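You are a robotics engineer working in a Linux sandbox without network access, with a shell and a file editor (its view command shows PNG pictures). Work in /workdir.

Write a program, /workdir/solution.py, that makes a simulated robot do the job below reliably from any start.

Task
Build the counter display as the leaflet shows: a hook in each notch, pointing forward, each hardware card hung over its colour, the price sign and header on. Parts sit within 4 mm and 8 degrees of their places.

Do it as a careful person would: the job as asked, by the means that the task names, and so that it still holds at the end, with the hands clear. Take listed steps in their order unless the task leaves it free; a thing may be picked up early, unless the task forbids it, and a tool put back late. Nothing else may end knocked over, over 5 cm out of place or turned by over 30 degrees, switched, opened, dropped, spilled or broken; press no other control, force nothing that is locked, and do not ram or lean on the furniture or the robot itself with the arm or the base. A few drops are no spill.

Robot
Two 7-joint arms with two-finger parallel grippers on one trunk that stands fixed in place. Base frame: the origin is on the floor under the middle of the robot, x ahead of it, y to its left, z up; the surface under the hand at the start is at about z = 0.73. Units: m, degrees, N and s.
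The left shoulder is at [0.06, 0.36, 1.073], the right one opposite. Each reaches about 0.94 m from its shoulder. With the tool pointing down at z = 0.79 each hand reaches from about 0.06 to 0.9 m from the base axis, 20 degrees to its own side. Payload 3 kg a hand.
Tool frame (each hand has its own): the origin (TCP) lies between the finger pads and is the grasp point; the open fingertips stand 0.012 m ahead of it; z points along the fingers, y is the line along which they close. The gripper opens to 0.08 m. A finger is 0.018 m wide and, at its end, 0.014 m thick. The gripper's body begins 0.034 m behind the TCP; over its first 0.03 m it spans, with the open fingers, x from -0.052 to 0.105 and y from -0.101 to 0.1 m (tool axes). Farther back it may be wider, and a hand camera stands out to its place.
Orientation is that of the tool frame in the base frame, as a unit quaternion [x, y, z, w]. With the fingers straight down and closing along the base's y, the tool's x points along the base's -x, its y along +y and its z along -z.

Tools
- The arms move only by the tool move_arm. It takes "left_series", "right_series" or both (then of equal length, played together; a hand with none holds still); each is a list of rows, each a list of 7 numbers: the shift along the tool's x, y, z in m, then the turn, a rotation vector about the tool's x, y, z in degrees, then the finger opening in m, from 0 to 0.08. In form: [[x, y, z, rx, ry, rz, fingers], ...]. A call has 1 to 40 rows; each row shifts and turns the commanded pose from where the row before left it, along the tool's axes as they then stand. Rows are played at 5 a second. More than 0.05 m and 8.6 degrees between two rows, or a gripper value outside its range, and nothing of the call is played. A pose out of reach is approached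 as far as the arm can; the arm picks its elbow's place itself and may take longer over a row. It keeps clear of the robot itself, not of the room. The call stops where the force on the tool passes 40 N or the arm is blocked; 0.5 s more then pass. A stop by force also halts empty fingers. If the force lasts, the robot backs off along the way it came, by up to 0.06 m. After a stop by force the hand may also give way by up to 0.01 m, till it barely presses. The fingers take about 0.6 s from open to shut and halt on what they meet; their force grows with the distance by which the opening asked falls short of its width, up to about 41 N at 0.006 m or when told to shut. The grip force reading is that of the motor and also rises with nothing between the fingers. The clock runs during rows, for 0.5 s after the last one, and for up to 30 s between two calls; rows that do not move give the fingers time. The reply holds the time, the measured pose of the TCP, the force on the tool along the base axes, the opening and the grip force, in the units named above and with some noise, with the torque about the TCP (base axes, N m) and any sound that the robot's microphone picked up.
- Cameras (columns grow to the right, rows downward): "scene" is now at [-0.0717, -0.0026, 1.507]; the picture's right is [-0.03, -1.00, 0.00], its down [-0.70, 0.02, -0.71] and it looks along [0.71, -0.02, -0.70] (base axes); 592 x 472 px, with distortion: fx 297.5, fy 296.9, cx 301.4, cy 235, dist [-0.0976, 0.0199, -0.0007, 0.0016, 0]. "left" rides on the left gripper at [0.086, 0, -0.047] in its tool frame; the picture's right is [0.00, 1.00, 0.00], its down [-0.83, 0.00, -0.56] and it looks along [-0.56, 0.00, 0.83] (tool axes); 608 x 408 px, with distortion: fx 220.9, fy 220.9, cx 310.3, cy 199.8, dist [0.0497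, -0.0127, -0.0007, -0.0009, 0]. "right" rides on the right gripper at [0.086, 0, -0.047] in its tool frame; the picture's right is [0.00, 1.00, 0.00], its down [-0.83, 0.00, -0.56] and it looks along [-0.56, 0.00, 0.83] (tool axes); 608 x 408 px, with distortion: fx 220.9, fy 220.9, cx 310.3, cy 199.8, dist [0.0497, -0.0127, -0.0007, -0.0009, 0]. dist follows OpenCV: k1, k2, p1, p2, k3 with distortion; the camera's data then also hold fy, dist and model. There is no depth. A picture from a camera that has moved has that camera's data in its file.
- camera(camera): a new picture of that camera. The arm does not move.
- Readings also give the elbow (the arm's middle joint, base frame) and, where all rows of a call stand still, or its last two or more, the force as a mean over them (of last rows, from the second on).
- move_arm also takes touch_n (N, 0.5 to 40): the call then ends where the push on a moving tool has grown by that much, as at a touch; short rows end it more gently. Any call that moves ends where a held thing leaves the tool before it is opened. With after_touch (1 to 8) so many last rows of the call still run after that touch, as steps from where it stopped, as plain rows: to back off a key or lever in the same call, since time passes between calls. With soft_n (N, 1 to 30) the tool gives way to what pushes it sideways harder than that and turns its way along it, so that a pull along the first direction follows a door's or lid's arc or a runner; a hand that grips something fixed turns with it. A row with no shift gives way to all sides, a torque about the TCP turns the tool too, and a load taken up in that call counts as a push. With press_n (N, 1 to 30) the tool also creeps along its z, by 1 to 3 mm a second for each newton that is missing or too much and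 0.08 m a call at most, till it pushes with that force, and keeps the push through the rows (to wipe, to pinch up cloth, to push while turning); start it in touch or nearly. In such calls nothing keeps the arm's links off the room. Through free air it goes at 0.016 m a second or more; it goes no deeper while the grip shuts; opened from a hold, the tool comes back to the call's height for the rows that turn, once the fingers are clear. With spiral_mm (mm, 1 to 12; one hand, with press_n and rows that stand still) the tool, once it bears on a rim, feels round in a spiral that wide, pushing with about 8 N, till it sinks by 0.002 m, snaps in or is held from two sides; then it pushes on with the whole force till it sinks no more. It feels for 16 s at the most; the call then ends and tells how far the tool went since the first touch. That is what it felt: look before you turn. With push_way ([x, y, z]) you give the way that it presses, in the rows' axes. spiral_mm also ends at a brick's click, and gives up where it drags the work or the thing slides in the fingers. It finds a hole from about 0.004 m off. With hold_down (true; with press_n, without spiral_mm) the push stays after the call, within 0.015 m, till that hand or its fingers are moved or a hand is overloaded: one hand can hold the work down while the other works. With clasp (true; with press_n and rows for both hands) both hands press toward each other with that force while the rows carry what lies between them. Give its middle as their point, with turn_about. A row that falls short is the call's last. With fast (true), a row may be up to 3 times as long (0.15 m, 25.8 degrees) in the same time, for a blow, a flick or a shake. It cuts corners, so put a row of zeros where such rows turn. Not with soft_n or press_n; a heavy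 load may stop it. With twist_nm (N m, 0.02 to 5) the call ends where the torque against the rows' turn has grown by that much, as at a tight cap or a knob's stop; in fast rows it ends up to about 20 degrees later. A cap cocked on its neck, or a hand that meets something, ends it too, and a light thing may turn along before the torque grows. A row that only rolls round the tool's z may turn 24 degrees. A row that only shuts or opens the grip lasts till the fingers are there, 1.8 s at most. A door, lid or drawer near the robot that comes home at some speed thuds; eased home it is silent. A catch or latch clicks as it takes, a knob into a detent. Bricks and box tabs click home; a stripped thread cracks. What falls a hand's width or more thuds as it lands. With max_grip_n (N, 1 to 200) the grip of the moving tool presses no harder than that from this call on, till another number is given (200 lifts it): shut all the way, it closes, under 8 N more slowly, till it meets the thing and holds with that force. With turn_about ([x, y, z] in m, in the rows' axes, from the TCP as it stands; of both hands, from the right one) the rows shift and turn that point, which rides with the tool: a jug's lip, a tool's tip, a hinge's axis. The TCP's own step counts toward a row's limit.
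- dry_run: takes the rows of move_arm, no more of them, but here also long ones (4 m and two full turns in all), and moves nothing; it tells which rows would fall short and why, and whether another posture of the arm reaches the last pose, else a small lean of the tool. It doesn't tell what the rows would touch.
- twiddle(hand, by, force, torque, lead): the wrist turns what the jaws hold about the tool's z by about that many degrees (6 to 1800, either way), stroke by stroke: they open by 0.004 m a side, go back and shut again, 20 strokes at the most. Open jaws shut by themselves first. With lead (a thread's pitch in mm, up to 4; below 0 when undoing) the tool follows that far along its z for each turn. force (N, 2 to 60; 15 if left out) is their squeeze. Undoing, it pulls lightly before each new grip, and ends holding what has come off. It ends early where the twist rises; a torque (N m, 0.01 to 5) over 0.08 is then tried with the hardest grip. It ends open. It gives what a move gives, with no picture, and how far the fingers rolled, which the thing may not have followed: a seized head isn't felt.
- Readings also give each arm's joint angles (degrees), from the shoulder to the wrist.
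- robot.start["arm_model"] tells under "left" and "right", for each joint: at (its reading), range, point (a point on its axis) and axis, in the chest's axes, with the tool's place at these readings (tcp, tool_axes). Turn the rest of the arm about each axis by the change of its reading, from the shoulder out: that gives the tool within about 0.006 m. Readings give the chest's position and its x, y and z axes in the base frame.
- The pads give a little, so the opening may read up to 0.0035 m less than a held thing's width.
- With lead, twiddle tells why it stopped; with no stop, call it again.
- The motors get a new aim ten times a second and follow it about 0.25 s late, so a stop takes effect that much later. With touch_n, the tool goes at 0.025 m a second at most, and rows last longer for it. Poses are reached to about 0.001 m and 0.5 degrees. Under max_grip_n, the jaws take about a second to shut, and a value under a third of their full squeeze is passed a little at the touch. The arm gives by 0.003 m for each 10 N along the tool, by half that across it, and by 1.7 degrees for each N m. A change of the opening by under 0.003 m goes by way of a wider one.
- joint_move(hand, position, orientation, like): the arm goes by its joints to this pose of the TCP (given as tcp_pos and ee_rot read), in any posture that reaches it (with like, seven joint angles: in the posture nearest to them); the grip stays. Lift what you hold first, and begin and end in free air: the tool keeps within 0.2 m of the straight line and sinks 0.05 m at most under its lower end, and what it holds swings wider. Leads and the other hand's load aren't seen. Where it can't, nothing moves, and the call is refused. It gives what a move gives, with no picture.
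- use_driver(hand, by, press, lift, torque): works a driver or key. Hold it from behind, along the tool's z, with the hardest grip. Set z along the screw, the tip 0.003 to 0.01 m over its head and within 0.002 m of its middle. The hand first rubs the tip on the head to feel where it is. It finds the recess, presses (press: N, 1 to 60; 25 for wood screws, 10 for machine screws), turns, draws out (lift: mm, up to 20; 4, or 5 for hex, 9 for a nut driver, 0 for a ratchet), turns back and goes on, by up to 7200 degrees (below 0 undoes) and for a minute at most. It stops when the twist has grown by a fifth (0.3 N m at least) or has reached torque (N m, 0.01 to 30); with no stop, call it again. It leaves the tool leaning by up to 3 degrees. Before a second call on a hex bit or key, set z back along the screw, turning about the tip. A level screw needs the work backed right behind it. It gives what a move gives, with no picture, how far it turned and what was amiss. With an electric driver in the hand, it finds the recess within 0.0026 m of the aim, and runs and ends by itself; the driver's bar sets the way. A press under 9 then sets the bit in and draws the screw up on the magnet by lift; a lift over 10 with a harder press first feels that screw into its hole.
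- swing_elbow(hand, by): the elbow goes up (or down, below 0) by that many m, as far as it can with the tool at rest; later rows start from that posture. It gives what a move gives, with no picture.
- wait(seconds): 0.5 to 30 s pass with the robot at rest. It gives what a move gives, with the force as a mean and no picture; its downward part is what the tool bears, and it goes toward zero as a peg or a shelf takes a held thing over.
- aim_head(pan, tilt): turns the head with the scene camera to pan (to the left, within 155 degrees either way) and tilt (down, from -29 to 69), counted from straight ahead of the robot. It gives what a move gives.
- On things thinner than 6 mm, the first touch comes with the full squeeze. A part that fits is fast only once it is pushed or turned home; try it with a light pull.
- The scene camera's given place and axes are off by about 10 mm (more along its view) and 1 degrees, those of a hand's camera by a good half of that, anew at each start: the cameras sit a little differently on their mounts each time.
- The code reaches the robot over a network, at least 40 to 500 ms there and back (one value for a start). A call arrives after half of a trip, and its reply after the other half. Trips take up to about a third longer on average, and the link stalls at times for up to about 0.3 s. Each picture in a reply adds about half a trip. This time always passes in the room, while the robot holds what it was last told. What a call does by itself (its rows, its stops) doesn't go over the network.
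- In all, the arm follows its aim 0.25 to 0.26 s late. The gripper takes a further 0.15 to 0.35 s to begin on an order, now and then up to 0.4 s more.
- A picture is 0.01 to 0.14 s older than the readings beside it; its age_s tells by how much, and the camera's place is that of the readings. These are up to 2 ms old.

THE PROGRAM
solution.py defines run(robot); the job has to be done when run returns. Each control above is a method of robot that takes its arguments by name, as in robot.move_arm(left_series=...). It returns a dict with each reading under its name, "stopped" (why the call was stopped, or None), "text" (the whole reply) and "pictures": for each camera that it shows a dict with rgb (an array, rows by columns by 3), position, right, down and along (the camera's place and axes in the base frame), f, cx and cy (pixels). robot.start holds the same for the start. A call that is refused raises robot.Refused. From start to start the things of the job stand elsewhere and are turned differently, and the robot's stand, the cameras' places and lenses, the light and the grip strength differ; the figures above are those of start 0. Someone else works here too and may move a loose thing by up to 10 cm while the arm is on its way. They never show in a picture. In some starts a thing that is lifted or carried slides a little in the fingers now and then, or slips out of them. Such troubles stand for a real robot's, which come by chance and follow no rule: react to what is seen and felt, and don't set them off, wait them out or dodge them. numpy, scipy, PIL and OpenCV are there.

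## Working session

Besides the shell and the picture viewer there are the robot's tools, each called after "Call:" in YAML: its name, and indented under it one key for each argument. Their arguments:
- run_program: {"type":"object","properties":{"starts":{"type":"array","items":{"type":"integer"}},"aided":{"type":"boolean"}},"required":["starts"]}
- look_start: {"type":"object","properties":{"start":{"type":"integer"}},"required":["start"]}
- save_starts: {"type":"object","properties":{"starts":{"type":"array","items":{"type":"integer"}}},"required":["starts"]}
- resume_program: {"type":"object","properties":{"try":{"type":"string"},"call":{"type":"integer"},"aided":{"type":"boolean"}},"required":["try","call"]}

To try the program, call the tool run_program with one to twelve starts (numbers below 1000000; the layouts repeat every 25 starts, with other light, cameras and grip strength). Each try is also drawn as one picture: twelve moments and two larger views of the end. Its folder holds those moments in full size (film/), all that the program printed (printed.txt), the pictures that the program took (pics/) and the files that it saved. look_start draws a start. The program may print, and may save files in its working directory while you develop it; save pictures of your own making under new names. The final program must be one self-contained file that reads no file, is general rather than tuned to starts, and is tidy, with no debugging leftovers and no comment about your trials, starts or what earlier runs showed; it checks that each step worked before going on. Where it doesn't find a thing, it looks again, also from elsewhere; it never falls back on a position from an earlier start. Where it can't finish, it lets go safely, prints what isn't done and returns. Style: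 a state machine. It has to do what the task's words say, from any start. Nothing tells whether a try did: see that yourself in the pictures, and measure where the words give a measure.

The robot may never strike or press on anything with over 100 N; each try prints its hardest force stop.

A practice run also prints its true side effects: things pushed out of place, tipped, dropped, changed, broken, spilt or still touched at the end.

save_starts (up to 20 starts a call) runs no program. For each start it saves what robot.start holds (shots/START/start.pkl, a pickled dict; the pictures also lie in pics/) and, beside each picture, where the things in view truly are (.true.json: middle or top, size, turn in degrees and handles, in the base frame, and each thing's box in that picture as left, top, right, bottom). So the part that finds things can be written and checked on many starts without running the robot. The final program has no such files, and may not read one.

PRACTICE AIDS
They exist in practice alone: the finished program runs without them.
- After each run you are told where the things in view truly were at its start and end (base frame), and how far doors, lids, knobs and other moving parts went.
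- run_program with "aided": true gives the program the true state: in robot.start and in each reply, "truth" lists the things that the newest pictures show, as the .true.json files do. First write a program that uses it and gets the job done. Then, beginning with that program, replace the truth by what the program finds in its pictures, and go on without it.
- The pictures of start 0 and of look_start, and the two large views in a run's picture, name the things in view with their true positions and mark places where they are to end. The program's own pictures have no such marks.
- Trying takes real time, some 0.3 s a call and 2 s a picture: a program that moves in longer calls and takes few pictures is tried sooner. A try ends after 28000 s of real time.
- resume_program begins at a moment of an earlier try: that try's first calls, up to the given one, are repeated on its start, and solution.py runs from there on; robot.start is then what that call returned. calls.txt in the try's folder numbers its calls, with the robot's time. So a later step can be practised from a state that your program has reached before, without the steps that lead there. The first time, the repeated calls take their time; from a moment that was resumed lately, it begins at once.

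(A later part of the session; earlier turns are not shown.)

Call:
run_program:
  starts: [179,182,175,181,176,178]
  aided: true

```text
start 179: the program ran to its end; ended at 480 s after 269 calls; force stops 0; side effects: show price is still touched; picture: runs/027_start179/film.png
truly, at the start (base frame, m): display post middle [0.825, 0.21, 0.835], turned -90.0 degrees; display post middle [0.825, 0.29, 0.835], turned -90.0 degrees; display crossbar middle [0.669, -0.141, 0.758], turned -88.0 degrees; display hook middle [0.728, 0.237, 0.752], turned 28.0 degrees; display hook middle [0.561, 0.203, 0.752], turned -25.0 degrees; display hook middle [0.934, 0.297, 0.742], turned 139.0 degrees; display hook middle [0.735, 0.174, 0.752], turned 86.0 degrees; red hardware card middle [0.859, -0.247, 0.747], turned 35.0 degrees; yellow hardware card middle [0.79, -0.33, 0.75], turned 30.0 degrees; blue hardware card middle [0.81, -0.48, 0.744], turned 40.0 degrees; green hardware card middle [0.542, -0.327, 0.744], turned 80.0 degrees; price sign middle [0.625, -0.33, 0.761], turned -90.0 degrees; header sign middle [0.599, -0.062, 0.773], turned 89.0 degrees; counter display board middle [0.725, -0.03, 0.746], turned -90.0 degrees; display plinth middle [0.787, -0.03, 0.766], turned -90.0 degrees
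truly, at the end (base frame, m): display post middle [0.81, -0.18, 0.851], turned -90.0 degrees; display post middle [0.81, 0.12, 0.851], turned -90.0 degrees; display crossbar middle [0.669, -0.141, 0.758], turned -88.0 degrees; display hook middle [0.728, 0.237, 0.752], turned 28.0 degrees; display hook middle [0.561, 0.203, 0.752], turned -25.0 degrees; display hook middle [0.91, 0.304, 0.742], turned 169.0 degrees; display hook middle [0.735, 0.174, 0.752], turned 86.0 degrees; red hardware card middle [0.59, -0.03, 0.747], turned -1.0 degrees; green hardware card middle [0.542, -0.327, 0.744], turned 80.0 degrees; price sign middle [0.748, -0.031, 0.777], turned -90.0 degrees; header sign middle [0.728, 0.371, 0.773], turned -180.0 degrees; display plinth middle [0.787, -0.03, 0.766], turned -90.0 degrees; counter display board middle [0.725, -0.03, 0.746], turned -90.0 degrees; counter display leaflet middle [1.032, -0.055, 0.863], turned -92.0 degrees
e 0.62/641 d 1.0 slid [-0.5  0.   0.4 -0.1  0.4 -0.1] err [-0.9 -0.5  2.6] (yaw -90.0 tilt 1)
    gauge 2v seat [-0.7  0.4  0.2  0.1 -0.1  0. ] part-seat [-0.8 -0.9  2.4  0.1 -0.4 -0.1] d 0.8 err [-0.8 -0.5  2.8] (yaw -90.0 tilt 1)
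  verify #236 t=436
    follow #238 post 2v trust 1.4 g/a 2.2 a 3722 e 0.59/677 d 1.0 moved 1.0 0.5 err [-0.4  0.   2.1] (yaw -90.0 tilt 0)
    gauge 2v seat [-0.7  0.1  1.   0.2  0.   0.1] part-seat [-0.1  0.3  1.5  0.  -0.2  0.7] d 0.7 err [-0.9  0.   3.7] (yaw -90.0 tilt 0)
LEG price sign: price sign[-100 -300   21] w4 right (tilt 15 az 90 cam -0.3) -> price sign (tilt 15 az 90 cam -0.3) real 592 cpu 68
  approach #238 t=436
    follow #244 price sign 1v trust 2.4 g/a 3.1 a 910 e 0.79/278 d 0.7 moved 0.5 0.3 err [-1.2  1.2  1.1] (yaw -90.0 tilt 0)
    follow #246 price sign 2v trust 2.2 g/a 2.7 a 2329 e 0.74/532 d 0.6 moved 0.2 0.1 err [-1.3  1.3  1. ] (yaw -90.0 tilt 0)
    hand #251 1v trust 0.2 g/a 0.4 a 2396 e 0.81/167 d 1.0 slid [-0.3  0.  -0.9 -0.  -1.1  0. ] err [-0.1  1.8  0.9] (yaw -90.0 tilt 0)
  carry #251 t=458
    hand #254 1v trust 1.1 g/a 1.3 a 2378 e 0.84/166 d 1.0 slid [-0.4  0.  -1.8  0.  -0.3  0.1] err [0.  1.2 1.3] (yaw -90.0 tilt 1)
    hand #254 1v trust 1.0 g/a 1.2 a 2393 e 0.84/164 d 1.0 slid [ 0.   0.  -0.3  0.   0.   0. ] err [0.  1.1 1.6] (yaw -90.0 tilt 1)
  watch #254 t=462
    observer dist 210 elev 31 az 139 along-y 0.65
    hand #257 2v trust 2.0 g/a 1.7 a 3853 e 0.81/387 d 0.9 slid [ 0.7 -0.3  0.3  0.   0.2  0. ] err [0.3 1.5 1.2] (yaw -90.0 tilt 1)
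    gauge 2v seat [ 0.6  0.4  0.1 -0.   0.4  0.1] part-seat [-1.3 -0.8 38.4  0.5 -0.2  0.2] d 0.7 err [0.3 1.7 1.7] (yaw -90.0 tilt 1)
    hand #263 2v trust 1.7 g/a 1.3 a 3608 e 0.82/369 d 0.9 slid [ 0.5 -0.   0.5  0.   0.1  0. ] err [-0.5  1.6  1.7] (yaw -90.0 tilt 0)
    gauge 2v seat [0.6 0.3 0.1 0.  0.3 0.1] part-seat [ 0.1 -0.9 15.9 -0.1 -0.2  0.3] d 0.7 err [-0.5  1.6  2.2] (yaw -90.0 tilt 0)
    touch #267 short [-0.4 -0.1 20.8] F [-1.4  0.   0.4] [-3.  4.  4.]
    hand #269 2v trust 1.0 g/a 0.8 a 3226 e 0.72/277 d 1.2 slid [-0.6 -0.   0.2 -0.  -0.1  0. ] err [-0.2  2.   2. ] (yaw -90.0 tilt 1)
    gauge 2v seat [0.6 0.3 0.2 0.  0.3 0.1] part-seat [-0.5 -0.2  0.6 -0.1  0.2 -0.1] d 0.7 err [-0.3  1.2  2. ] (yaw -90.0 tilt 1)
ABORT
Not done: price sign, crossbar, hook over green, hook over blue, hook over yellow, hook over red, red card, yellow card, blue card, green card, header
end t=480 real 642 cpu 71 mem 378 calls 269 pics 88 troubles 0

start 182: the program ran to its end; ended at 495 s after 260 calls; force stops 0; side effects: none; picture: runs/027_start182/film.png
truly, at the start (base frame, m): display post middle [0.825, 0.21, 0.835], turned -90.0 degrees; display post middle [0.825, 0.29, 0.835], turned -90.0 degrees; display crossbar middle [0.665, -0.03, 0.76], turned -90.0 degrees; display hook middle [0.941, 0.295, 0.742], turned 40.0 degrees; display hook middle [0.715, 0.371, 0.752], turned 46.0 degrees; display hook middle [0.663, 0.224, 0.752], turned -173.0 degrees; display hook middle [0.618, 0.263, 0.752], turned -173.0 degrees; red hardware card middle [0.885, -0.27, 0.747], turned 156.0 degrees; yellow hardware card middle [0.746, -0.325, 0.749], turned -111.0 degrees; blue hardware card middle [0.659, -0.304, 0.747], turned -2.0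 degrees; green hardware card middle [0.878, -0.405, 0.747], turned -123.0 degrees; price sign middle [0.625, -0.33, 0.761], turned -90.0 degrees; header sign middle [0.563, -0.203, 0.773], turned -86.0 degrees; counter display board middle [0.725, -0.03, 0.746], turned -90.0 degrees
truly, at the end (base frame, m): display post middle [0.81, -0.18, 0.851], turned -90.0 degrees; display post middle [0.81, 0.12, 0.851], turned -90.0 degrees; display crossbar middle [0.666, -0.03, 0.76], turned -91.0 degrees; display hook middle [0.912, 0.289, 0.742], turned 13.0 degrees; display hook middle [0.715, 0.371, 0.752], turned 46.0 degrees; display hook middle [0.663, 0.224, 0.752], turned -172.0 degrees; display hook middle [0.618, 0.263, 0.752], turned -173.0 degrees; red hardware card middle [0.885, -0.27, 0.747], turned 156.0 degrees; yellow hardware card middle [0.746, -0.325, 0.749], turned -111.0 degrees; blue hardware card middle [0.659, -0.304, 0.747], turned -2.0 degrees; green hardware card middle [0.878, -0.405, 0.747], turned -123.0 degrees; price sign middle [0.748, -0.03, 0.777], turned -90.0 degrees; header sign middle [0.626, 0.039, 0.762], turned -90.0 degrees; counter display board middle [0.725, -0.03, 0.746], turned -90.0 degrees; display plinth middle [0.787, -0.03, 0.766], turned -90.0 degrees; counter display leaflet middle [1.064, -0.056, 0.863], turned -87.0 degrees
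err [ 0.1 -1.5  0.5] (yaw -90.0 tilt 0)
    hand #224 2v trust 2.3 g/a 2.0 a 4237 e 0.80/387 d 1.0 slid [-1.   0.  -0.9 -0.  -0.3  0. ] err [ 0.2 -0.3  1.7] (yaw -91.0 tilt 1)
    gauge 2v seat [ 0.1  0.4 -0.2 -0.   0.  -0.1] part-seat [ 0.2 -1.2 14.4  0.4  0.2 -0.3] d 0.7 err [ 0.2 -1.4  0.7] (yaw -91.0 tilt 1)
    touch #228 short [ 0.4 -1.  20.3] F [-0.1  0.   0. ] [-1.  1.  4.]
    hand #230 2v trust 1.1 g/a 1.2 a 3659 e 0.71/287 d 1.3 slid [-1.5  0.  -0.2  0.   0.3  0. ] err [0.4 0.1 1.2] (yaw -90.0 tilt 0)
    gauge 2v seat [ 0.3  0.1 -0.3 -0.   0.  -0. ] part-seat [ 0.2 -0.7  0.7 -0.7 -0.1 -0.1] d 0.7 err [ 0.4 -1.3  1. ] (yaw -90.0 tilt 0)
  verify #232 t=432
    follow #234 price sign 2v trust 3.0 g/a 3.8 a 2708 e 0.86/489 d 1.1 moved 1.2 0.8 err [-0.6  0.   0.8] (yaw -90.0 tilt 0)
    gauge 2v seat [-0.8  0.1  0.  -0.   0.3 -0.1] part-seat [ 0.2 -0.5 -0.7  0.4  0.3  0.1] d 0.4 err [-0.6 -1.  -0.1] (yaw -90.0 tilt 0)
LEG crossbar: header[-99  69  24] w49 left (tilt 34 az 63 cam +0.5) -> [-119. -136.   76.] (tilt 85 az 5 cam -0.2) real 598 cpu 74
  approach #234 t=432
    follow #240 header 1v trust 2.6 g/a 3.9 a 24898 e 0.79/768 d 0.7 moved 1.0 0.7 err [-0.8  0.8  3.4] (yaw -90.0 tilt 72)
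    follow #242 header 2v trust 2.8 g/a 4.0 a 60946 e 0.81/1500 d 0.5 moved 0.4 0.3 err [-0.9  0.6  3. ] (yaw -90.0 tilt 72)
    touch #244 short [ 0.8 -0.2  1.5] F [0.5 0.1 1. ] [-2.  2.  2.]
grip: the header is not in the fingers as it should be: they stand at 0.0 mm
  recover #247 t=465
    follow #255 crossbar 3v trust 2.0 g/a 3.3 a 17201 e 0.68/3272 d 0.5 moved 0.5 0.1 err [-0.2 -0.5  1.3] (yaw -91.0 tilt 0)
    follow #255 header 3v trust 1.7 g/a 4.3 a 61914 e 0.63/3622 d 0.5 moved 1.6 0.9 err [-0.5 -0.6  1.5] (yaw -90.0 tilt 72)
    follow #255 price sign 3v trust 1.4 g/a 2.9 a 7568 e 0.60/566 d 0.7 moved 1.1 0.8 err [ 0.3 -0.5  0.2] (yaw -90.0 tilt 0)
LEG crossbar: header[-100   69   23] w49 left (tilt 23 az 41 cam -0.2) -> [-138. -123.   76.] (tilt 87 az -20 cam +0.2) real 638 cpu 83
  approach #255 t=478
    follow #258 header 1v trust 2.6 g/a 4.0 a 26536 e 0.80/807 d 0.3 moved 1.0 1.0 err [-1.4 -0.8  0.9] (yaw -90.0 tilt 72)
    follow #260 header 2v trust 2.7 g/a 4.2 a 71190 e 0.81/1439 d 0.2 moved 0.1 0.3 err [-1.5 -0.8  0.9] (yaw -90.0 tilt 72)
ABORT
Not done: crossbar, hook over green, hook over blue, hook over yellow, hook over red, red card, yellow card, blue card, green card, header
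end t=494 real 649 cpu 83 mem 378 calls 260 pics 82 troubles 2

start 175: the program ran to its end; ended at 523 s after 236 calls; force stops 0; side effects: none; picture: runs/027_start175/film.png
truly, at the start (base frame, m): display post middle [0.825, 0.21, 0.835], turned -90.0 degrees; display post middle [0.825, 0.29, 0.835], turned -90.0 degrees; display crossbar middle [0.665, -0.03, 0.76], turned -90.0 degrees; display hook middle [0.699, 0.173, 0.752], turned 85.0 degrees; display hook middle [0.886, 0.303, 0.752], turned -176.0 degrees; display hook middle [0.661, 0.362, 0.752], turned -132.0 degrees; display hook middle [0.836, 0.397, 0.752], turned 108.0 degrees; red hardware card middle [0.92, -0.284, 0.739], turned -32.0 degrees; yellow hardware card middle [0.667, -0.393, 0.747], turned 175.0 degrees; blue hardware card middle [0.703, -0.453, 0.748], turned 117.0 degrees; green hardware card middle [0.855, -0.368, 0.747], turned 171.0 degrees; price sign middle [0.625, -0.33, 0.761], turned -90.0 degrees; header sign middle [0.544, 0.102, 0.768], turned -86.0 degrees; counter display board middle [0.725, -0.03, 0.746], turned -90.0 degrees; display plinth middle [0.787, -0.03, 0.766], turned -90.0 degrees
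truly, at the end (base frame, m): display post middle [0.825, 0.21, 0.835], turned -90.0 degrees; display post middle [0.825, 0.29, 0.835], turned -90.0 degrees; display crossbar middle [0.665, -0.03, 0.76], turned -90.0 degrees; display hook middle [0.699, 0.173, 0.752], turned 85.0 degrees; display hook middle [0.886, 0.303, 0.752], turned -176.0 degrees; display hook middle [0.661, 0.362, 0.752], turned -132.0 degrees; display hook middle [0.836, 0.397, 0.752], turned 108.0 degrees; red hardware card middle [0.92, -0.284, 0.739], turned -32.0 degrees; yellow hardware card middle [0.667, -0.393, 0.747], turned 175.0 degrees; blue hardware card middle [0.703, -0.453, 0.748], turned 117.0 degrees; green hardware card middle [0.855, -0.367, 0.747], turned 172.0 degrees; price sign middle [0.625, -0.33, 0.761], turned -90.0 degrees; header sign middle [0.576, -0.03, 0.773], turned -90.0 degrees; counter display board middle [0.725, -0.03, 0.746], turned -90.0 degrees; display plinth middle [0.787, -0.03, 0.766], turned -90.0 degrees
m -0.2) -> [  56. -435.   64.] (tilt 30 az -14 cam -0.1) real 560 cpu 85
  carry #201 t=445
    hand #205 1v trust 2.5 g/a 2.9 a 6039 e 0.79/279 d 1.7 slid [-0.2 -0.  -0.4 -0.1  0.2 -0.1] err [-0.7  0.8  1.4] (yaw -120.0 tilt 32)
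  rake #205 t=456
  RAKE green card [ 130 -338    7] stroke [23.5 40.7 -0. ]
    touch #207 short [-0.3  0.1  0.4] F [0.1 0.2 0.1] [ 17. -11.   3.]
    hand #212 1v trust 2.7 g/a 2.9 a 5906 e 0.83/278 d 1.7 slid [-0.2 -0.  -0.5 -0.1  0.2 -0.1] err [-0.7  1.   1.1] (yaw -120.0 tilt 31)
  RE-ROUTE test: header[  58 -430  125] w6 right (tilt 29 az -17 cam -0.1) -> [-150.    0.   33.] (tilt 17 az 90 cam -0.3) real 593 cpu 85
  carry #212 t=474
    hand #215 1v trust 2.8 g/a 3.8 a 5929 e 0.85/287 d 2.0 slid [ 0.9  0.   6.1 -0.1  1.8 -0.2] err [-0.3 -1.8  0.1] (yaw -90.0 tilt 1)
    observer dist 248 elev 21 az 161 along-y 0.88
    hand #218 2v trust 2.2 g/a 2.6 a 19301 e 0.72/1451 d 1.4 slid [ 0.8 -0.4  3.3 -0.2 -0.7 -0. ] err [ 0.  -0.1  1.7] (yaw -90.0 tilt 1)
    hand #218 2v trust 2.2 g/a 2.6 a 19565 e 0.73/1458 d 1.4 slid [-0.3  0.   0.2 -0.   0.   0. ] err [0.  0.2 1.7] (yaw -90.0 tilt 1)
  carry #218 t=484
    hand #221 1v trust 2.6 g/a 3.3 a 6439 e 0.82/293 d 1.8 slid [-0.2 -0.  -0.3  0.   0.1 -0. ] err [-0.2  0.6  2.5] (yaw -90.0 tilt 0)
  set_down #221 t=493
    touch #223 short [ 0.9 -0.1 15.4] F [ 0.7 -0.4 -0.2] [ 9.  1. -2.]
  verify #225 t=504
    follow #226 header 1v trust 3.2 g/a 4.4 a 4057 e 0.89/717 d 1.0 moved 0.5 0.2 err [0.7 0.3 1.5] (yaw -90.0 tilt 0)
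    search red card 1 views none lost 
    search green card 1 views none lost 
  search #226 t=504
    follow #232 blue card 3v trust 3.2 g/a 3.7 a 26954 e 0.78/1774 d 0.5 moved 0.8 0.5 err [0.2 0.8 2.8] (yaw 117.0 tilt 88)
    search red card 3 views none lost 
    search green card 3 views trust 2.7 g/a 3.2 a 7251 e 0.71/1222 d 0.5 [ 130 -336    8] err [0.8 0.6 2. ] (yaw 172.0 tilt 90)
TEST RAKE green card [ 130 -336    8] right tilt 5 az 30 cam -0.1 [32.1 18.5 -0. ]
  approach #232 t=513
    follow #234 header 1v trust 2.9 g/a 4.3 a 4172 e 0.84/716 d 1.1 moved 0.7 0.1 err [0.8 1.  1.4] (yaw -90.0 tilt 0)
    follow #236 header 2v trust 2.8 g/a 4.3 a 11972 e 0.81/1254 d 0.9 moved 0.5 0.0 err [0.8 0.9 1.9] (yaw -90.0 tilt 0)
ABORT
Not done: right post, left post, price sign, crossbar, hook over green, hook over blue, hook over yellow, hook over red, red card, yellow card, blue card, green card, header
end t=522 real 642 cpu 92 mem 401 calls 236 pics 97 troubles 0

start 181: the program ran to its end; ended at 476 s after 271 calls; force stops 0; side effects: show post is still touched; picture: runs/027_start181/film.png
truly, at the start (base frame, m): display post middle [0.825, 0.11, 0.835], turned -90.0 degrees; display post middle [0.825, 0.19, 0.835], turned -90.0 degrees; display crossbar middle [0.665, -0.13, 0.76], turned -90.0 degrees; display hook middle [0.838, 0.249, 0.752], turned 139.0 degrees; display hook middle [0.632, 0.299, 0.752], turned 161.0 degrees; display hook middle [0.863, 0.136, 0.752], turned 174.0 degrees; display hook middle [0.618, 0.4, 0.742], turned 159.0 degrees; red hardware card middle [0.645, -0.361, 0.747], turned -84.0 degrees; yellow hardware card middle [0.769, -0.371, 0.747], turned -27.0 degrees; blue hardware card middle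 [0.69, -0.509, 0.75], turned 86.0 degrees; green hardware card middle [0.907, -0.47, 0.743], turned -2.0 degrees; price sign middle [0.625, -0.43, 0.761], turned -90.0 degrees; header sign middle [0.6, -0.13, 0.773], turned -90.0 degrees; counter display board middle [0.725, -0.13, 0.746], turned -90.0 degrees; display plinth middle [0.787, -0.13, 0.766], turned -90.0 degrees
truly, at the end (base frame, m): display post middle [0.811, 0.019, 0.852], turned -90.0 degrees; display post middle [0.81, -0.281, 0.851], turned -90.0 degrees; display crossbar middle [0.665, -0.13, 0.76], turned -90.0 degrees; display hook middle [0.838, 0.249, 0.752], turned 139.0 degrees; display hook middle [0.632, 0.299, 0.752], turned 161.0 degrees; display hook middle [0.681, 0.12, 0.752], turned 152.0 degrees; display hook middle [0.618, 0.4, 0.742], turned 159.0 degrees; red hardware card middle [0.645, -0.361, 0.747], turned -84.0 degrees; yellow hardware card middle [0.769, -0.371, 0.747], turned -27.0 degrees; blue hardware card middle [0.69, -0.509, 0.75], turned 86.0 degrees; green hardware card middle [0.905, -0.45, 0.743], turned -7.0 degrees; price sign middle [0.625, -0.43, 0.761], turned -90.0 degrees; header sign middle [0.576, -0.13, 0.773], turned 90.0 degrees; display plinth middle [0.787, -0.13, 0.766], turned -90.0 degrees; counter display board middle [0.725, -0.13, 0.746], turned -90.0 degrees; counter display leaflet middle [1.025, -0.066, 0.863], turned -89.0 degrees
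erify #228 t=419
    follow #230 post 2v trust 1.6 g/a 2.4 a 3985 e 0.63/688 d 1.1 moved 3.4 3.4 err [ 0.3 -1.5  1. ] (yaw -90.0 tilt 0)
    gauge 2v seat [-0.1  0.   1.1 -0.2  0.  -0. ] part-seat [-0.  -1.3  1.4 -0.6  0.   3.3] d 0.9 err [ 0.4 -1.3  2.1] (yaw -90.0 tilt 0)
LEG left post: post[100 240  95] w18 left (tilt 45 az -0 cam +0.7) -> left post (tilt 45 az -0 cam +0.7) real 580 cpu 70
  approach #230 t=419
    follow #235 post 1v trust 0.4 g/a -0.1 a 1591 e 0.63/220 d 0.5 moved 0.9 0.5 err [ 1.3 -0.5 -0.3] (yaw -90.0 tilt 0)
    follow #237 post 2v trust 0.5 g/a -0.7 a 3642 e 0.62/395 d 0.5 moved 0.3 0.1 err [ 1.3 -0.5 -0. ] (yaw -90.0 tilt 0)
    hand #245 1v trust -1.5 g/a -1.1 a 6793 e 0.63/197 d 1.1 slid [ 0.2  0.  -0.6 -0.   0.2 -0. ] err [ 0.6 -0.2 -0. ] (yaw -90.0 tilt 0)
    observer dist 267 elev 22 az -80 along-y 0.91
    hand #248 2v trust 0.2 g/a -0.7 a 9068 e 0.57/728 d 1.0 slid [ 0.5 -0.9 -1.  -0.   0.2 -0.1] err [1.5 0.7 0.5] (yaw -90.0 tilt 0)
  carry #248 t=444
    hand #252 1v trust -0.8 g/a -0.4 a 6828 e 0.67/197 d 1.1 slid [-0.  -0.9 -0.5 -0.1  0.1 -0. ] err [ 1.5 -0.2  0.6] (yaw -91.0 tilt 1)
    observer dist 267 elev 22 az -80 along-y 0.91
    hand #255 2v trust 0.2 g/a -0.1 a 9211 e 0.56/719 d 1.0 slid [ 0.4 -1.  -1.   0.   0.1 -0.1] err [ 1.5 -0.1  1.3] (yaw -91.0 tilt 1)
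  watch #255 t=456
    observer dist 262 elev 0 az -100 along-y 0.99
    hand #259 2v trust 0.5 g/a -0.4 a 9261 e 0.62/689 d 1.0 slid [ 0.6 -1.3 -0.6 -0.   0.2 -0.1] err [1.  0.1 0.1] (yaw -91.0 tilt 1)
    gauge 2v seat [-0.2  0.9  0.5  0.1 -0.1 -0. ] part-seat [ 0.4  1.  64.3 -0.4 -0.1 -0. ] d 0.8 err [1.1 0.2 0.4] (yaw -91.0 tilt 1)
    hand #265 2v trust 0.8 g/a -0.4 a 9284 e 0.66/679 d 1.0 slid [ 0.  -0.  -0.2  0.   0.1 -0. ] err [0.8 0.4 0.5] (yaw -90.0 tilt 1)
    gauge 2v seat [-0.1  0.7  0.5  0.1  0.   0. ] part-seat [-0.  -0.6 43.1 -0.3  0.3  0. ] d 0.8 err [1.  0.4 1.2] (yaw -90.0 tilt 1)
    touch #269 short [ 1.7  0.4 21.9] F [0.5 0.5 0. ] [ 6. -1.  2.]
    hand #271 2v trust 0.3 g/a 0.4 a 8742 e 0.59/581 d 1.1 slid [-0.1 -0.   0.1 -0.  -0.2  0.1] err [1.5 0.5 0.8] (yaw -90.0 tilt 1)
    gauge 2v seat [-0.1  0.9  0.4  0.1  0.   0. ] part-seat [ 1.3  0.1  1.9 -0.   0.7 -0. ] d 0.8 err [1.2 0.5 0.8] (yaw -90.0 tilt 1)
ABORT
Not done: left post, price sign, crossbar, hook over green, hook over blue, hook over yellow, hook over red, red card, yellow card, blue card, green card, header
end t=476 real 648 cpu 74 mem 378 calls 271 pics 84 troubles 0

start 176: the program ran to its end; ended at 461 s after 270 calls; force stops 0; side effects: show price is still touched; picture: runs/027_start176/film.png
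truly, at the start (base frame, m): display post middle [0.825, 0.11, 0.835], turned -90.0 degrees; display post middle [0.825, 0.19, 0.835], turned -90.0 degrees; display crossbar middle [0.665, -0.13, 0.76], turned -90.0 degrees; display hook middle [0.8, 0.275, 0.752], turned -58.0 degrees; display hook middle [0.72, 0.152, 0.752], turned -105.0 degrees; display hook middle [0.666, 0.4, 0.742], turned -137.0 degrees; display hook middle [0.581, 0.172, 0.752], turned 176.0 degrees; red hardware card middle [0.665, -0.352, 0.747], turned -11.0 degrees; yellow hardware card middle [0.912, -0.349, 0.742], turned -157.0 degrees; blue hardware card middle [0.853, -0.411, 0.747], turned -20.0 degrees; green hardware card middle [0.594, -0.497, 0.747], turned 90.0 degrees; price sign middle [0.625, -0.43, 0.761], turned -90.0 degrees; header sign middle [0.575, -0.251, 0.773], turned 87.0 degrees; counter display board middle [0.725, -0.13, 0.746], turned -90.0 degrees; display plinth middle [0.787, -0.13, 0.766], turned -90.0 degrees
truly, at the end (base frame, m): display post middle [0.81, -0.28, 0.851], turned 0.0 degrees; display post middle [0.81, 0.02, 0.851], turned -90.0 degrees; display crossbar middle [0.665, -0.13, 0.76], turned -90.0 degrees; display hook middle [0.704, 0.258, 0.752], turned -75.0 degrees; display hook middle [0.72, 0.152, 0.752], turned -105.0 degrees; display hook middle [0.581, 0.172, 0.752], turned 176.0 degrees; red hardware card middle [0.665, -0.352, 0.747], turned -11.0 degrees; yellow hardware card middle [0.591, -0.281, 0.747], turned -1.0 degrees; blue hardware card middle [0.849, -0.416, 0.747], turned -26.0 degrees; green hardware card middle [0.594, -0.497, 0.747], turned 90.0 degrees; price sign middle [0.748, -0.131, 0.791], turned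 -90.0 degrees; header sign middle [0.727, 0.27, 0.786], turned -180.0 degrees; display plinth middle [0.787, -0.13, 0.766], turned -90.0 degrees; counter display board middle [0.725, -0.13, 0.746], turned -90.0 degrees; counter display leaflet middle [1.03, -0.057, 0.863], turned -86.0 degrees
 part-seat [ 0.1  0.2 65.4  0.2  0.2 -0.1] d 0.7 err [-0.4  0.   0.2] (yaw -91.0 tilt 0)
    hand #229 2v trust 2.8 g/a 2.7 a 16948 e 0.82/958 d 0.9 slid [-0.3  0.   0.4 -0.   0.  -0.1] err [0.4 0.3 0.8] (yaw -91.0 tilt 1)
    gauge 2v seat [-0.7 -0.  -0.7  0.   0.2 -0. ] part-seat [-0.2 -0.1 43.6  0.1  0.3 -0. ] d 0.7 err [0.5 0.3 1.3] (yaw -91.0 tilt 1)
    touch #233 short [-1.7 -0.1 22. ] F [ 0.5 -0.1  0.7] [-6. -5.  4.]
    hand #235 2v trust 2.5 g/a 2.4 a 15630 e 0.77/759 d 1.0 slid [ 0.3 -0.   0.4 -0.  -0.7  0. ] err [ 0.2 -0.5  0.4] (yaw -90.0 tilt 0)
    gauge 2v seat [-0.6  0.1 -0.5  0.   0.1 -0.1] part-seat [-1.  -0.1  2.   0.2 -0.5  0. ] d 0.7 err [ 0.4 -0.5  0.9] (yaw -90.0 tilt 0)
  verify #237 t=421
    follow #239 post 2v trust 2.4 g/a 3.0 a 8427 e 0.76/938 d 0.7 moved 1.2 0.8 err [-0.5  0.1  0.4] (yaw -90.0 tilt 0)
    gauge 2v seat [-1.4  0.5 -1.4  0.   0.2 -0. ] part-seat [-0.2  0.1  1.4 -0.1 -0.3 -0.5] d 0.4 err [-0.4  0.2  0.5] (yaw -90.0 tilt 0)
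LEG price sign: price sign[-100 -300   21] w4 right (tilt 15 az 90 cam -0.3) -> price sign (tilt 15 az 91 cam -0.3) real 603 cpu 63
  approach #239 t=421
    follow #245 price sign 1v trust 2.9 g/a 3.4 a 1001 e 0.86/278 d 0.7 moved 0.8 0.2 err [0.7 0.3 0.6] (yaw -90.0 tilt 0)
    follow #247 price sign 2v trust 2.9 g/a 3.2 a 2616 e 0.84/510 d 0.6 moved 0.3 0.1 err [0.7 0.1 0.8] (yaw -90.0 tilt 0)
    hand #255 1v trust 1.5 g/a 1.6 a 3303 e 0.86/170 d 1.0 slid [-0.9 -0.  -0.6 -0.  -0.1 -0.1] err [0.3 0.3 1.5] (yaw -90.0 tilt 0)
  carry #255 t=443
    hand #259 1v trust 2.1 g/a 2.1 a 3318 e 0.94/170 d 1.0 slid [-0.6 -0.  -0.7  0.  -0.1  0. ] err [-0.3  0.9  1.9] (yaw -90.0 tilt 0)
  watch #259 t=449
    observer dist 270 elev 2 az 159 along-y 0.93
    hand #262 2v trust 1.6 g/a 1.4 a 4875 e 0.79/359 d 0.9 slid [-1.1  0.3 -0.5 -0.  -0.   0. ] err [-0.6  0.4  1.9] (yaw -90.0 tilt 0)
    gauge 2v seat [-1.  -0.   0.1  0.   0.1  0. ] part-seat [-0.6  1.  34.7 -0.2  0.1  0. ] d 0.7 err [-0.6  0.5  1.2] (yaw -90.0 tilt 0)
    hand #268 2v trust 1.4 g/a 1.4 a 4726 e 0.71/391 d 0.9 slid [-0.6  0.  -0.8 -0.  -0.2  0. ] err [0.1 0.8 1.7] (yaw -90.0 tilt 0)
    gauge 2v seat [-0.8  0.2 -0.1  0.   0.1  0. ] part-seat [-0.   0.1 16.2  0.1  0.1  0. ] d 0.7 err [0.1 0.8 1.7] (yaw -90.0 tilt 0)
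ABORT
Not done: price sign, crossbar, hook over green, hook over blue, hook over yellow, hook over red, red card, yellow card, blue card, green card, header
end t=461 real 648 cpu 66 mem 378 calls 270 pics 82 troubles 0

start 178: the program ran to its end; ended at 481 s after 250 calls; force stops 0; side effects: show price is still touched; picture: runs/027_start178/film.png
truly, at the start (base frame, m): display post middle [0.825, 0.21, 0.835], turned -90.0 degrees; display post middle [0.825, 0.29, 0.835], turned -90.0 degrees; display crossbar middle [0.665, -0.03, 0.76], turned -90.0 degrees; display hook middle [0.766, 0.297, 0.752], turned -172.0 degrees; display hook middle [0.665, 0.479, 0.742], turned -83.0 degrees; display hook middle [0.887, 0.476, 0.742], turned 80.0 degrees; display hook middle [0.515, 0.172, 0.738], turned -39.0 degrees; red hardware card middle [0.55, -0.371, 0.746], turned 118.0 degrees; yellow hardware card middle [0.867, -0.276, 0.747], turned 21.0 degrees; blue hardware card middle [0.665, -0.33, 0.747], turned -177.0 degrees; green hardware card middle [0.892, -0.424, 0.747], turned 155.0 degrees; price sign middle [0.625, -0.33, 0.761], turned -90.0 degrees; header sign middle [0.6, -0.03, 0.773], turned -90.0 degrees; counter display board middle [0.725, -0.03, 0.746], turned -90.0 degrees; display plinth middle [0.787, -0.03, 0.766], turned -90.0 degrees
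truly, at the end (base frame, m): display post middle [0.81, -0.18, 0.851], turned 0.0 degrees; display post middle [0.81, 0.12, 0.851], turned -90.0 degrees; display crossbar middle [0.665, -0.03, 0.76], turned -90.0 degrees; display hook middle [0.766, 0.297, 0.752], turned -172.0 degrees; display hook middle [0.665, 0.479, 0.742], turned -83.0 degrees; display hook middle [0.887, 0.476, 0.742], turned 80.0 degrees; display hook middle [0.515, 0.172, 0.738], turned -39.0 degrees; red hardware card middle [0.55, -0.371, 0.746], turned 118.0 degrees; yellow hardware card middle [0.621, 0.22, 0.747], turned 120.0 degrees; blue hardware card middle [0.665, -0.33, 0.747], turned -177.0 degrees; price sign middle [0.748, -0.031, 0.792], turned -90.0 degrees; header sign middle [0.6, -0.03, 0.773], turned -90.0 degrees; display plinth middle [0.787, -0.03, 0.766], turned -90.0 degrees; counter display board middle [0.725, -0.03, 0.746], turned -90.0 degrees; counter display leaflet middle [1.057, 0.005, 0.863], turned -89.0 degrees
 61.7 -0.4  0.1  0.1] d 0.7 err [-0.3  0.3  2.3] (yaw -90.0 tilt 1)
    hand #210 2v trust 2.0 g/a 3.4 a 11204 e 0.68/910 d 0.9 slid [ 0.3 -0.   0.  -0.  -0.  -0. ] err [-1.1 -0.1  2.6] (yaw -90.0 tilt 0)
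    gauge 2v seat [-0.2 -0.1 -0.1  0.1  0.2 -0. ] part-seat [ 0.6  1.3 42.   0.  -0.6  0.1] d 0.7 err [-0.9 -0.1  2.6] (yaw -90.0 tilt 0)
    touch #214 short [-1.1 -0.9 22.3] F [0.6 0.7 1.2] [  4. -15.  -2.]
    hand #216 2v trust 1.7 g/a 3.2 a 10732 e 0.65/749 d 1.0 slid [ 0.1  0.   0.1 -0.  -0.2  0.1] err [-0.9  0.   1.8] (yaw -90.0 tilt 0)
    gauge 2v seat [-0.3 -0.5  0.1  0.1  0.3  0. ] part-seat [-0.8 -0.2  2.   0.1 -0.4 -0.1] d 0.8 err [-0.3 -0.   1.9] (yaw -90.0 tilt 0)
  verify #218 t=436
    follow #220 post 2v trust 1.4 g/a 2.6 a 5577 e 0.60/998 d 0.7 moved 1.9 1.9 err [-0.9 -0.3  2. ] (yaw -90.0 tilt 0)
    gauge 2v seat [-0.7 -0.2 -0.5 -0.   0.2  0. ] part-seat [-0.9  0.2  2.  -0.1 -0.4 -1.1] d 0.4 err [-1.  -0.1  2.4] (yaw -90.0 tilt 0)
LEG price sign: price sign[-100 -300   21] w4 right (tilt 15 az 90 cam -0.3) -> price sign (tilt 15 az 91 cam -0.3) real 593 cpu 75
  approach #220 t=436
    follow #225 price sign 1v trust 2.8 g/a 2.9 a 691 e 0.86/188 d 0.7 moved 0.8 0.3 err [-0.   1.   0.9] (yaw -90.0 tilt 0)
    follow #227 price sign 2v trust 2.9 g/a 2.6 a 1748 e 0.84/423 d 0.6 moved 0.3 0.1 err [-0.2  0.8  1. ] (yaw -90.0 tilt 0)
    hand #235 1v trust 0.7 g/a 0.9 a 1667 e 0.92/123 d 1.0 slid [-0.3  0.  -0.6  0.  -0.6  0. ] err [-0.2  1.7  1. ] (yaw -90.0 tilt 0)
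  carry #235 t=461
    hand #238 1v trust 2.4 g/a 2.6 a 1692 e 0.97/119 d 1.0 slid [-0.2  0.  -1.  -0.   0.1 -0. ] err [-0.5  0.9  1.2] (yaw -90.0 tilt 0)
  watch #238 t=466
    observer dist 212 elev 31 az 139 along-y 0.65
    hand #241 2v trust 2.1 g/a 2.9 a 3199 e 0.73/340 d 0.9 slid [ 0.2  0.1 -1.1  0.   0.3  0. ] err [-0.6  0.5  1.2] (yaw -90.0 tilt 0)
    gauge 2v seat [-0.   0.2 -0.3  0.1  0.3  0.1] part-seat [-0.9 -0.3 36.4 -0.9 -0.1 -0.1] d 0.7 err [-0.6  0.8  0.9] (yaw -90.0 tilt 0)
    hand #247 2v trust 2.6 g/a 2.7 a 2926 e 0.81/324 d 0.9 slid [ 0.6 -0.  -0.5  0.  -0.2 -0. ] err [-0.3  1.3  0.9] (yaw -90.0 tilt 1)
    gauge 2v seat [-0.   0.1 -0.2  0.1  0.2  0.1] part-seat [-0.5 -0.6 14.3  0.4 -0.2  0.5] d 0.7 err [-0.3  1.4  0.9] (yaw -90.0 tilt 1)
ABORT
Not done: price sign, crossbar, hook over green, hook over blue, hook over yellow, hook over red, red card, yellow card, blue card, green card, header
end t=481 real 641 cpu 78 mem 375 calls 250 pics 80 troubles 0
```

```bash
cd /workdir; cat dev/opts.json; for s in 175 182; do echo == $s; grep -n "RAKE\|touch\|search\|!" runs/027_start$s/printed.txt | head -60; done
```

```text
{"troubles":14,"seconds":640,
"rake":{"179":["hook","card"],"182":["hook","hook"],"175":["card","card"],"181":["card","hook"],"176":["card","hook"],"178":["hook","card"]}}
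== 175
2:    search price sign 14 views trust 0.9 g/a 1.4 a 6386 e 0.51/1128 d 0.7 [ 201 -243    0] err [302.2  56.5 -18.5] (yaw -90.0 tilt 0)
3:    search red card 14 views none lost 
5:    search price sign 20 views trust 0.8 g/a 1.4 a 13810 e 0.49/1376 d 0.6 [ 202 -243    0] err [303.   57.3 -19.9] (yaw -90.0 tilt 0)
7:  search #61 t=154
9:    search red card 14 views none lost 
11:  search #93 t=222
14:    search red card 14 views none lost 
16:  search #123 t=284
19:    search red card 14 views none lost 
21:  search #153 t=346
24:    search red card 14 views none lost 
29:TEST RAKE green card [ 130 -338    7] right tilt 30 az -17 cam -0.1 [23.5 40.7 -0. ]
41:  RAKE green card [ 130 -338    7] stroke [23.5 40.7 -0. ]
42:    touch #207 short [-0.3  0.1  0.4] F [0.1 0.2 0.1] [ 17. -11.   3.]
53:    touch #223 short [ 0.9 -0.1 15.4] F [ 0.7 -0.4 -0.2] [ 9.  1. -2.]
56:    search red card 1 views none lost 
57:    search green card 1 views none lost 
58:  search #226 t=504
60:    search red card 3 views none lost 
61:    search green card 3 views trust 2.7 g/a 3.2 a 7251 e 0.71/1222 d 0.5 [ 130 -336    8] err [0.8 0.6 2. ] (yaw 172.0 tilt 90)
62:TEST RAKE green card [ 130 -336    8] right tilt 5 az 30 cam -0.1 [32.1 18.5 -0. ]
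== 182
3:TEST RAKE hook [215 326   2] left tilt 5 az -0 cam -0.1 [32.  -0.1 -0. ]
12:  RAKE hook [215 326   2] stroke [32.  -0.1 -0. ]
13:    touch #76 short [ 0.3 -0.5  2.1] F [ 0.   0.  -1.3] [0. 4. 0.]
14:    touch #78 short [3.8 0.  2. ] F [ 0.6  0.  -1.3] [6. 8. 3.]
20:    touch #88 short [ 0.5  0.4 14.8] F [-1.4  0.6 -0.2] [-2.  2. -2.]
23:    search hook 1 views none lost 
24:  search #91 t=196
27:TEST RAKE hook [-62 255  12] left tilt 5 az -90 cam +0.1 [ -0.1 -67.   -0. ]
35:   ! call 113 joint_move  ['heard: thud']
38:   ! call 114 move_arm stopped in row 2 (left hand): the held thing left the tool; the commanded pose is now the measured o []
39:    touch #114 short [  0.1 -12.3 -47.6] F [0.7 0.2 0. ] [ 1. -1. -4.]
40:  search #114 t=239
42:    search header 3 views trust 1.1 g/a 4.1 a 42768 e 0.54/3498 d 0.6 [-99  69  24] err [-0.4  0.3  2.7] (yaw -90.0 tilt 72)
60:    touch #153 short [ 1.9 -1.2 21.6] F [0.2 0.6 1.3] [ 3. -9. -3.]
81:    touch #190 short [ 0.5  0.2 20.8] F [0.2 0.  0.4] [-4.  2. -2.]
102:    touch #228 short [ 0.4 -1.  20.3] F [-0.1  0.   0. ] [-1.  1.  4.]
112:    touch #244 short [ 0.8 -0.2  1.5] F [0.5 0.1 1. ] [-2.  2.  2.]
```

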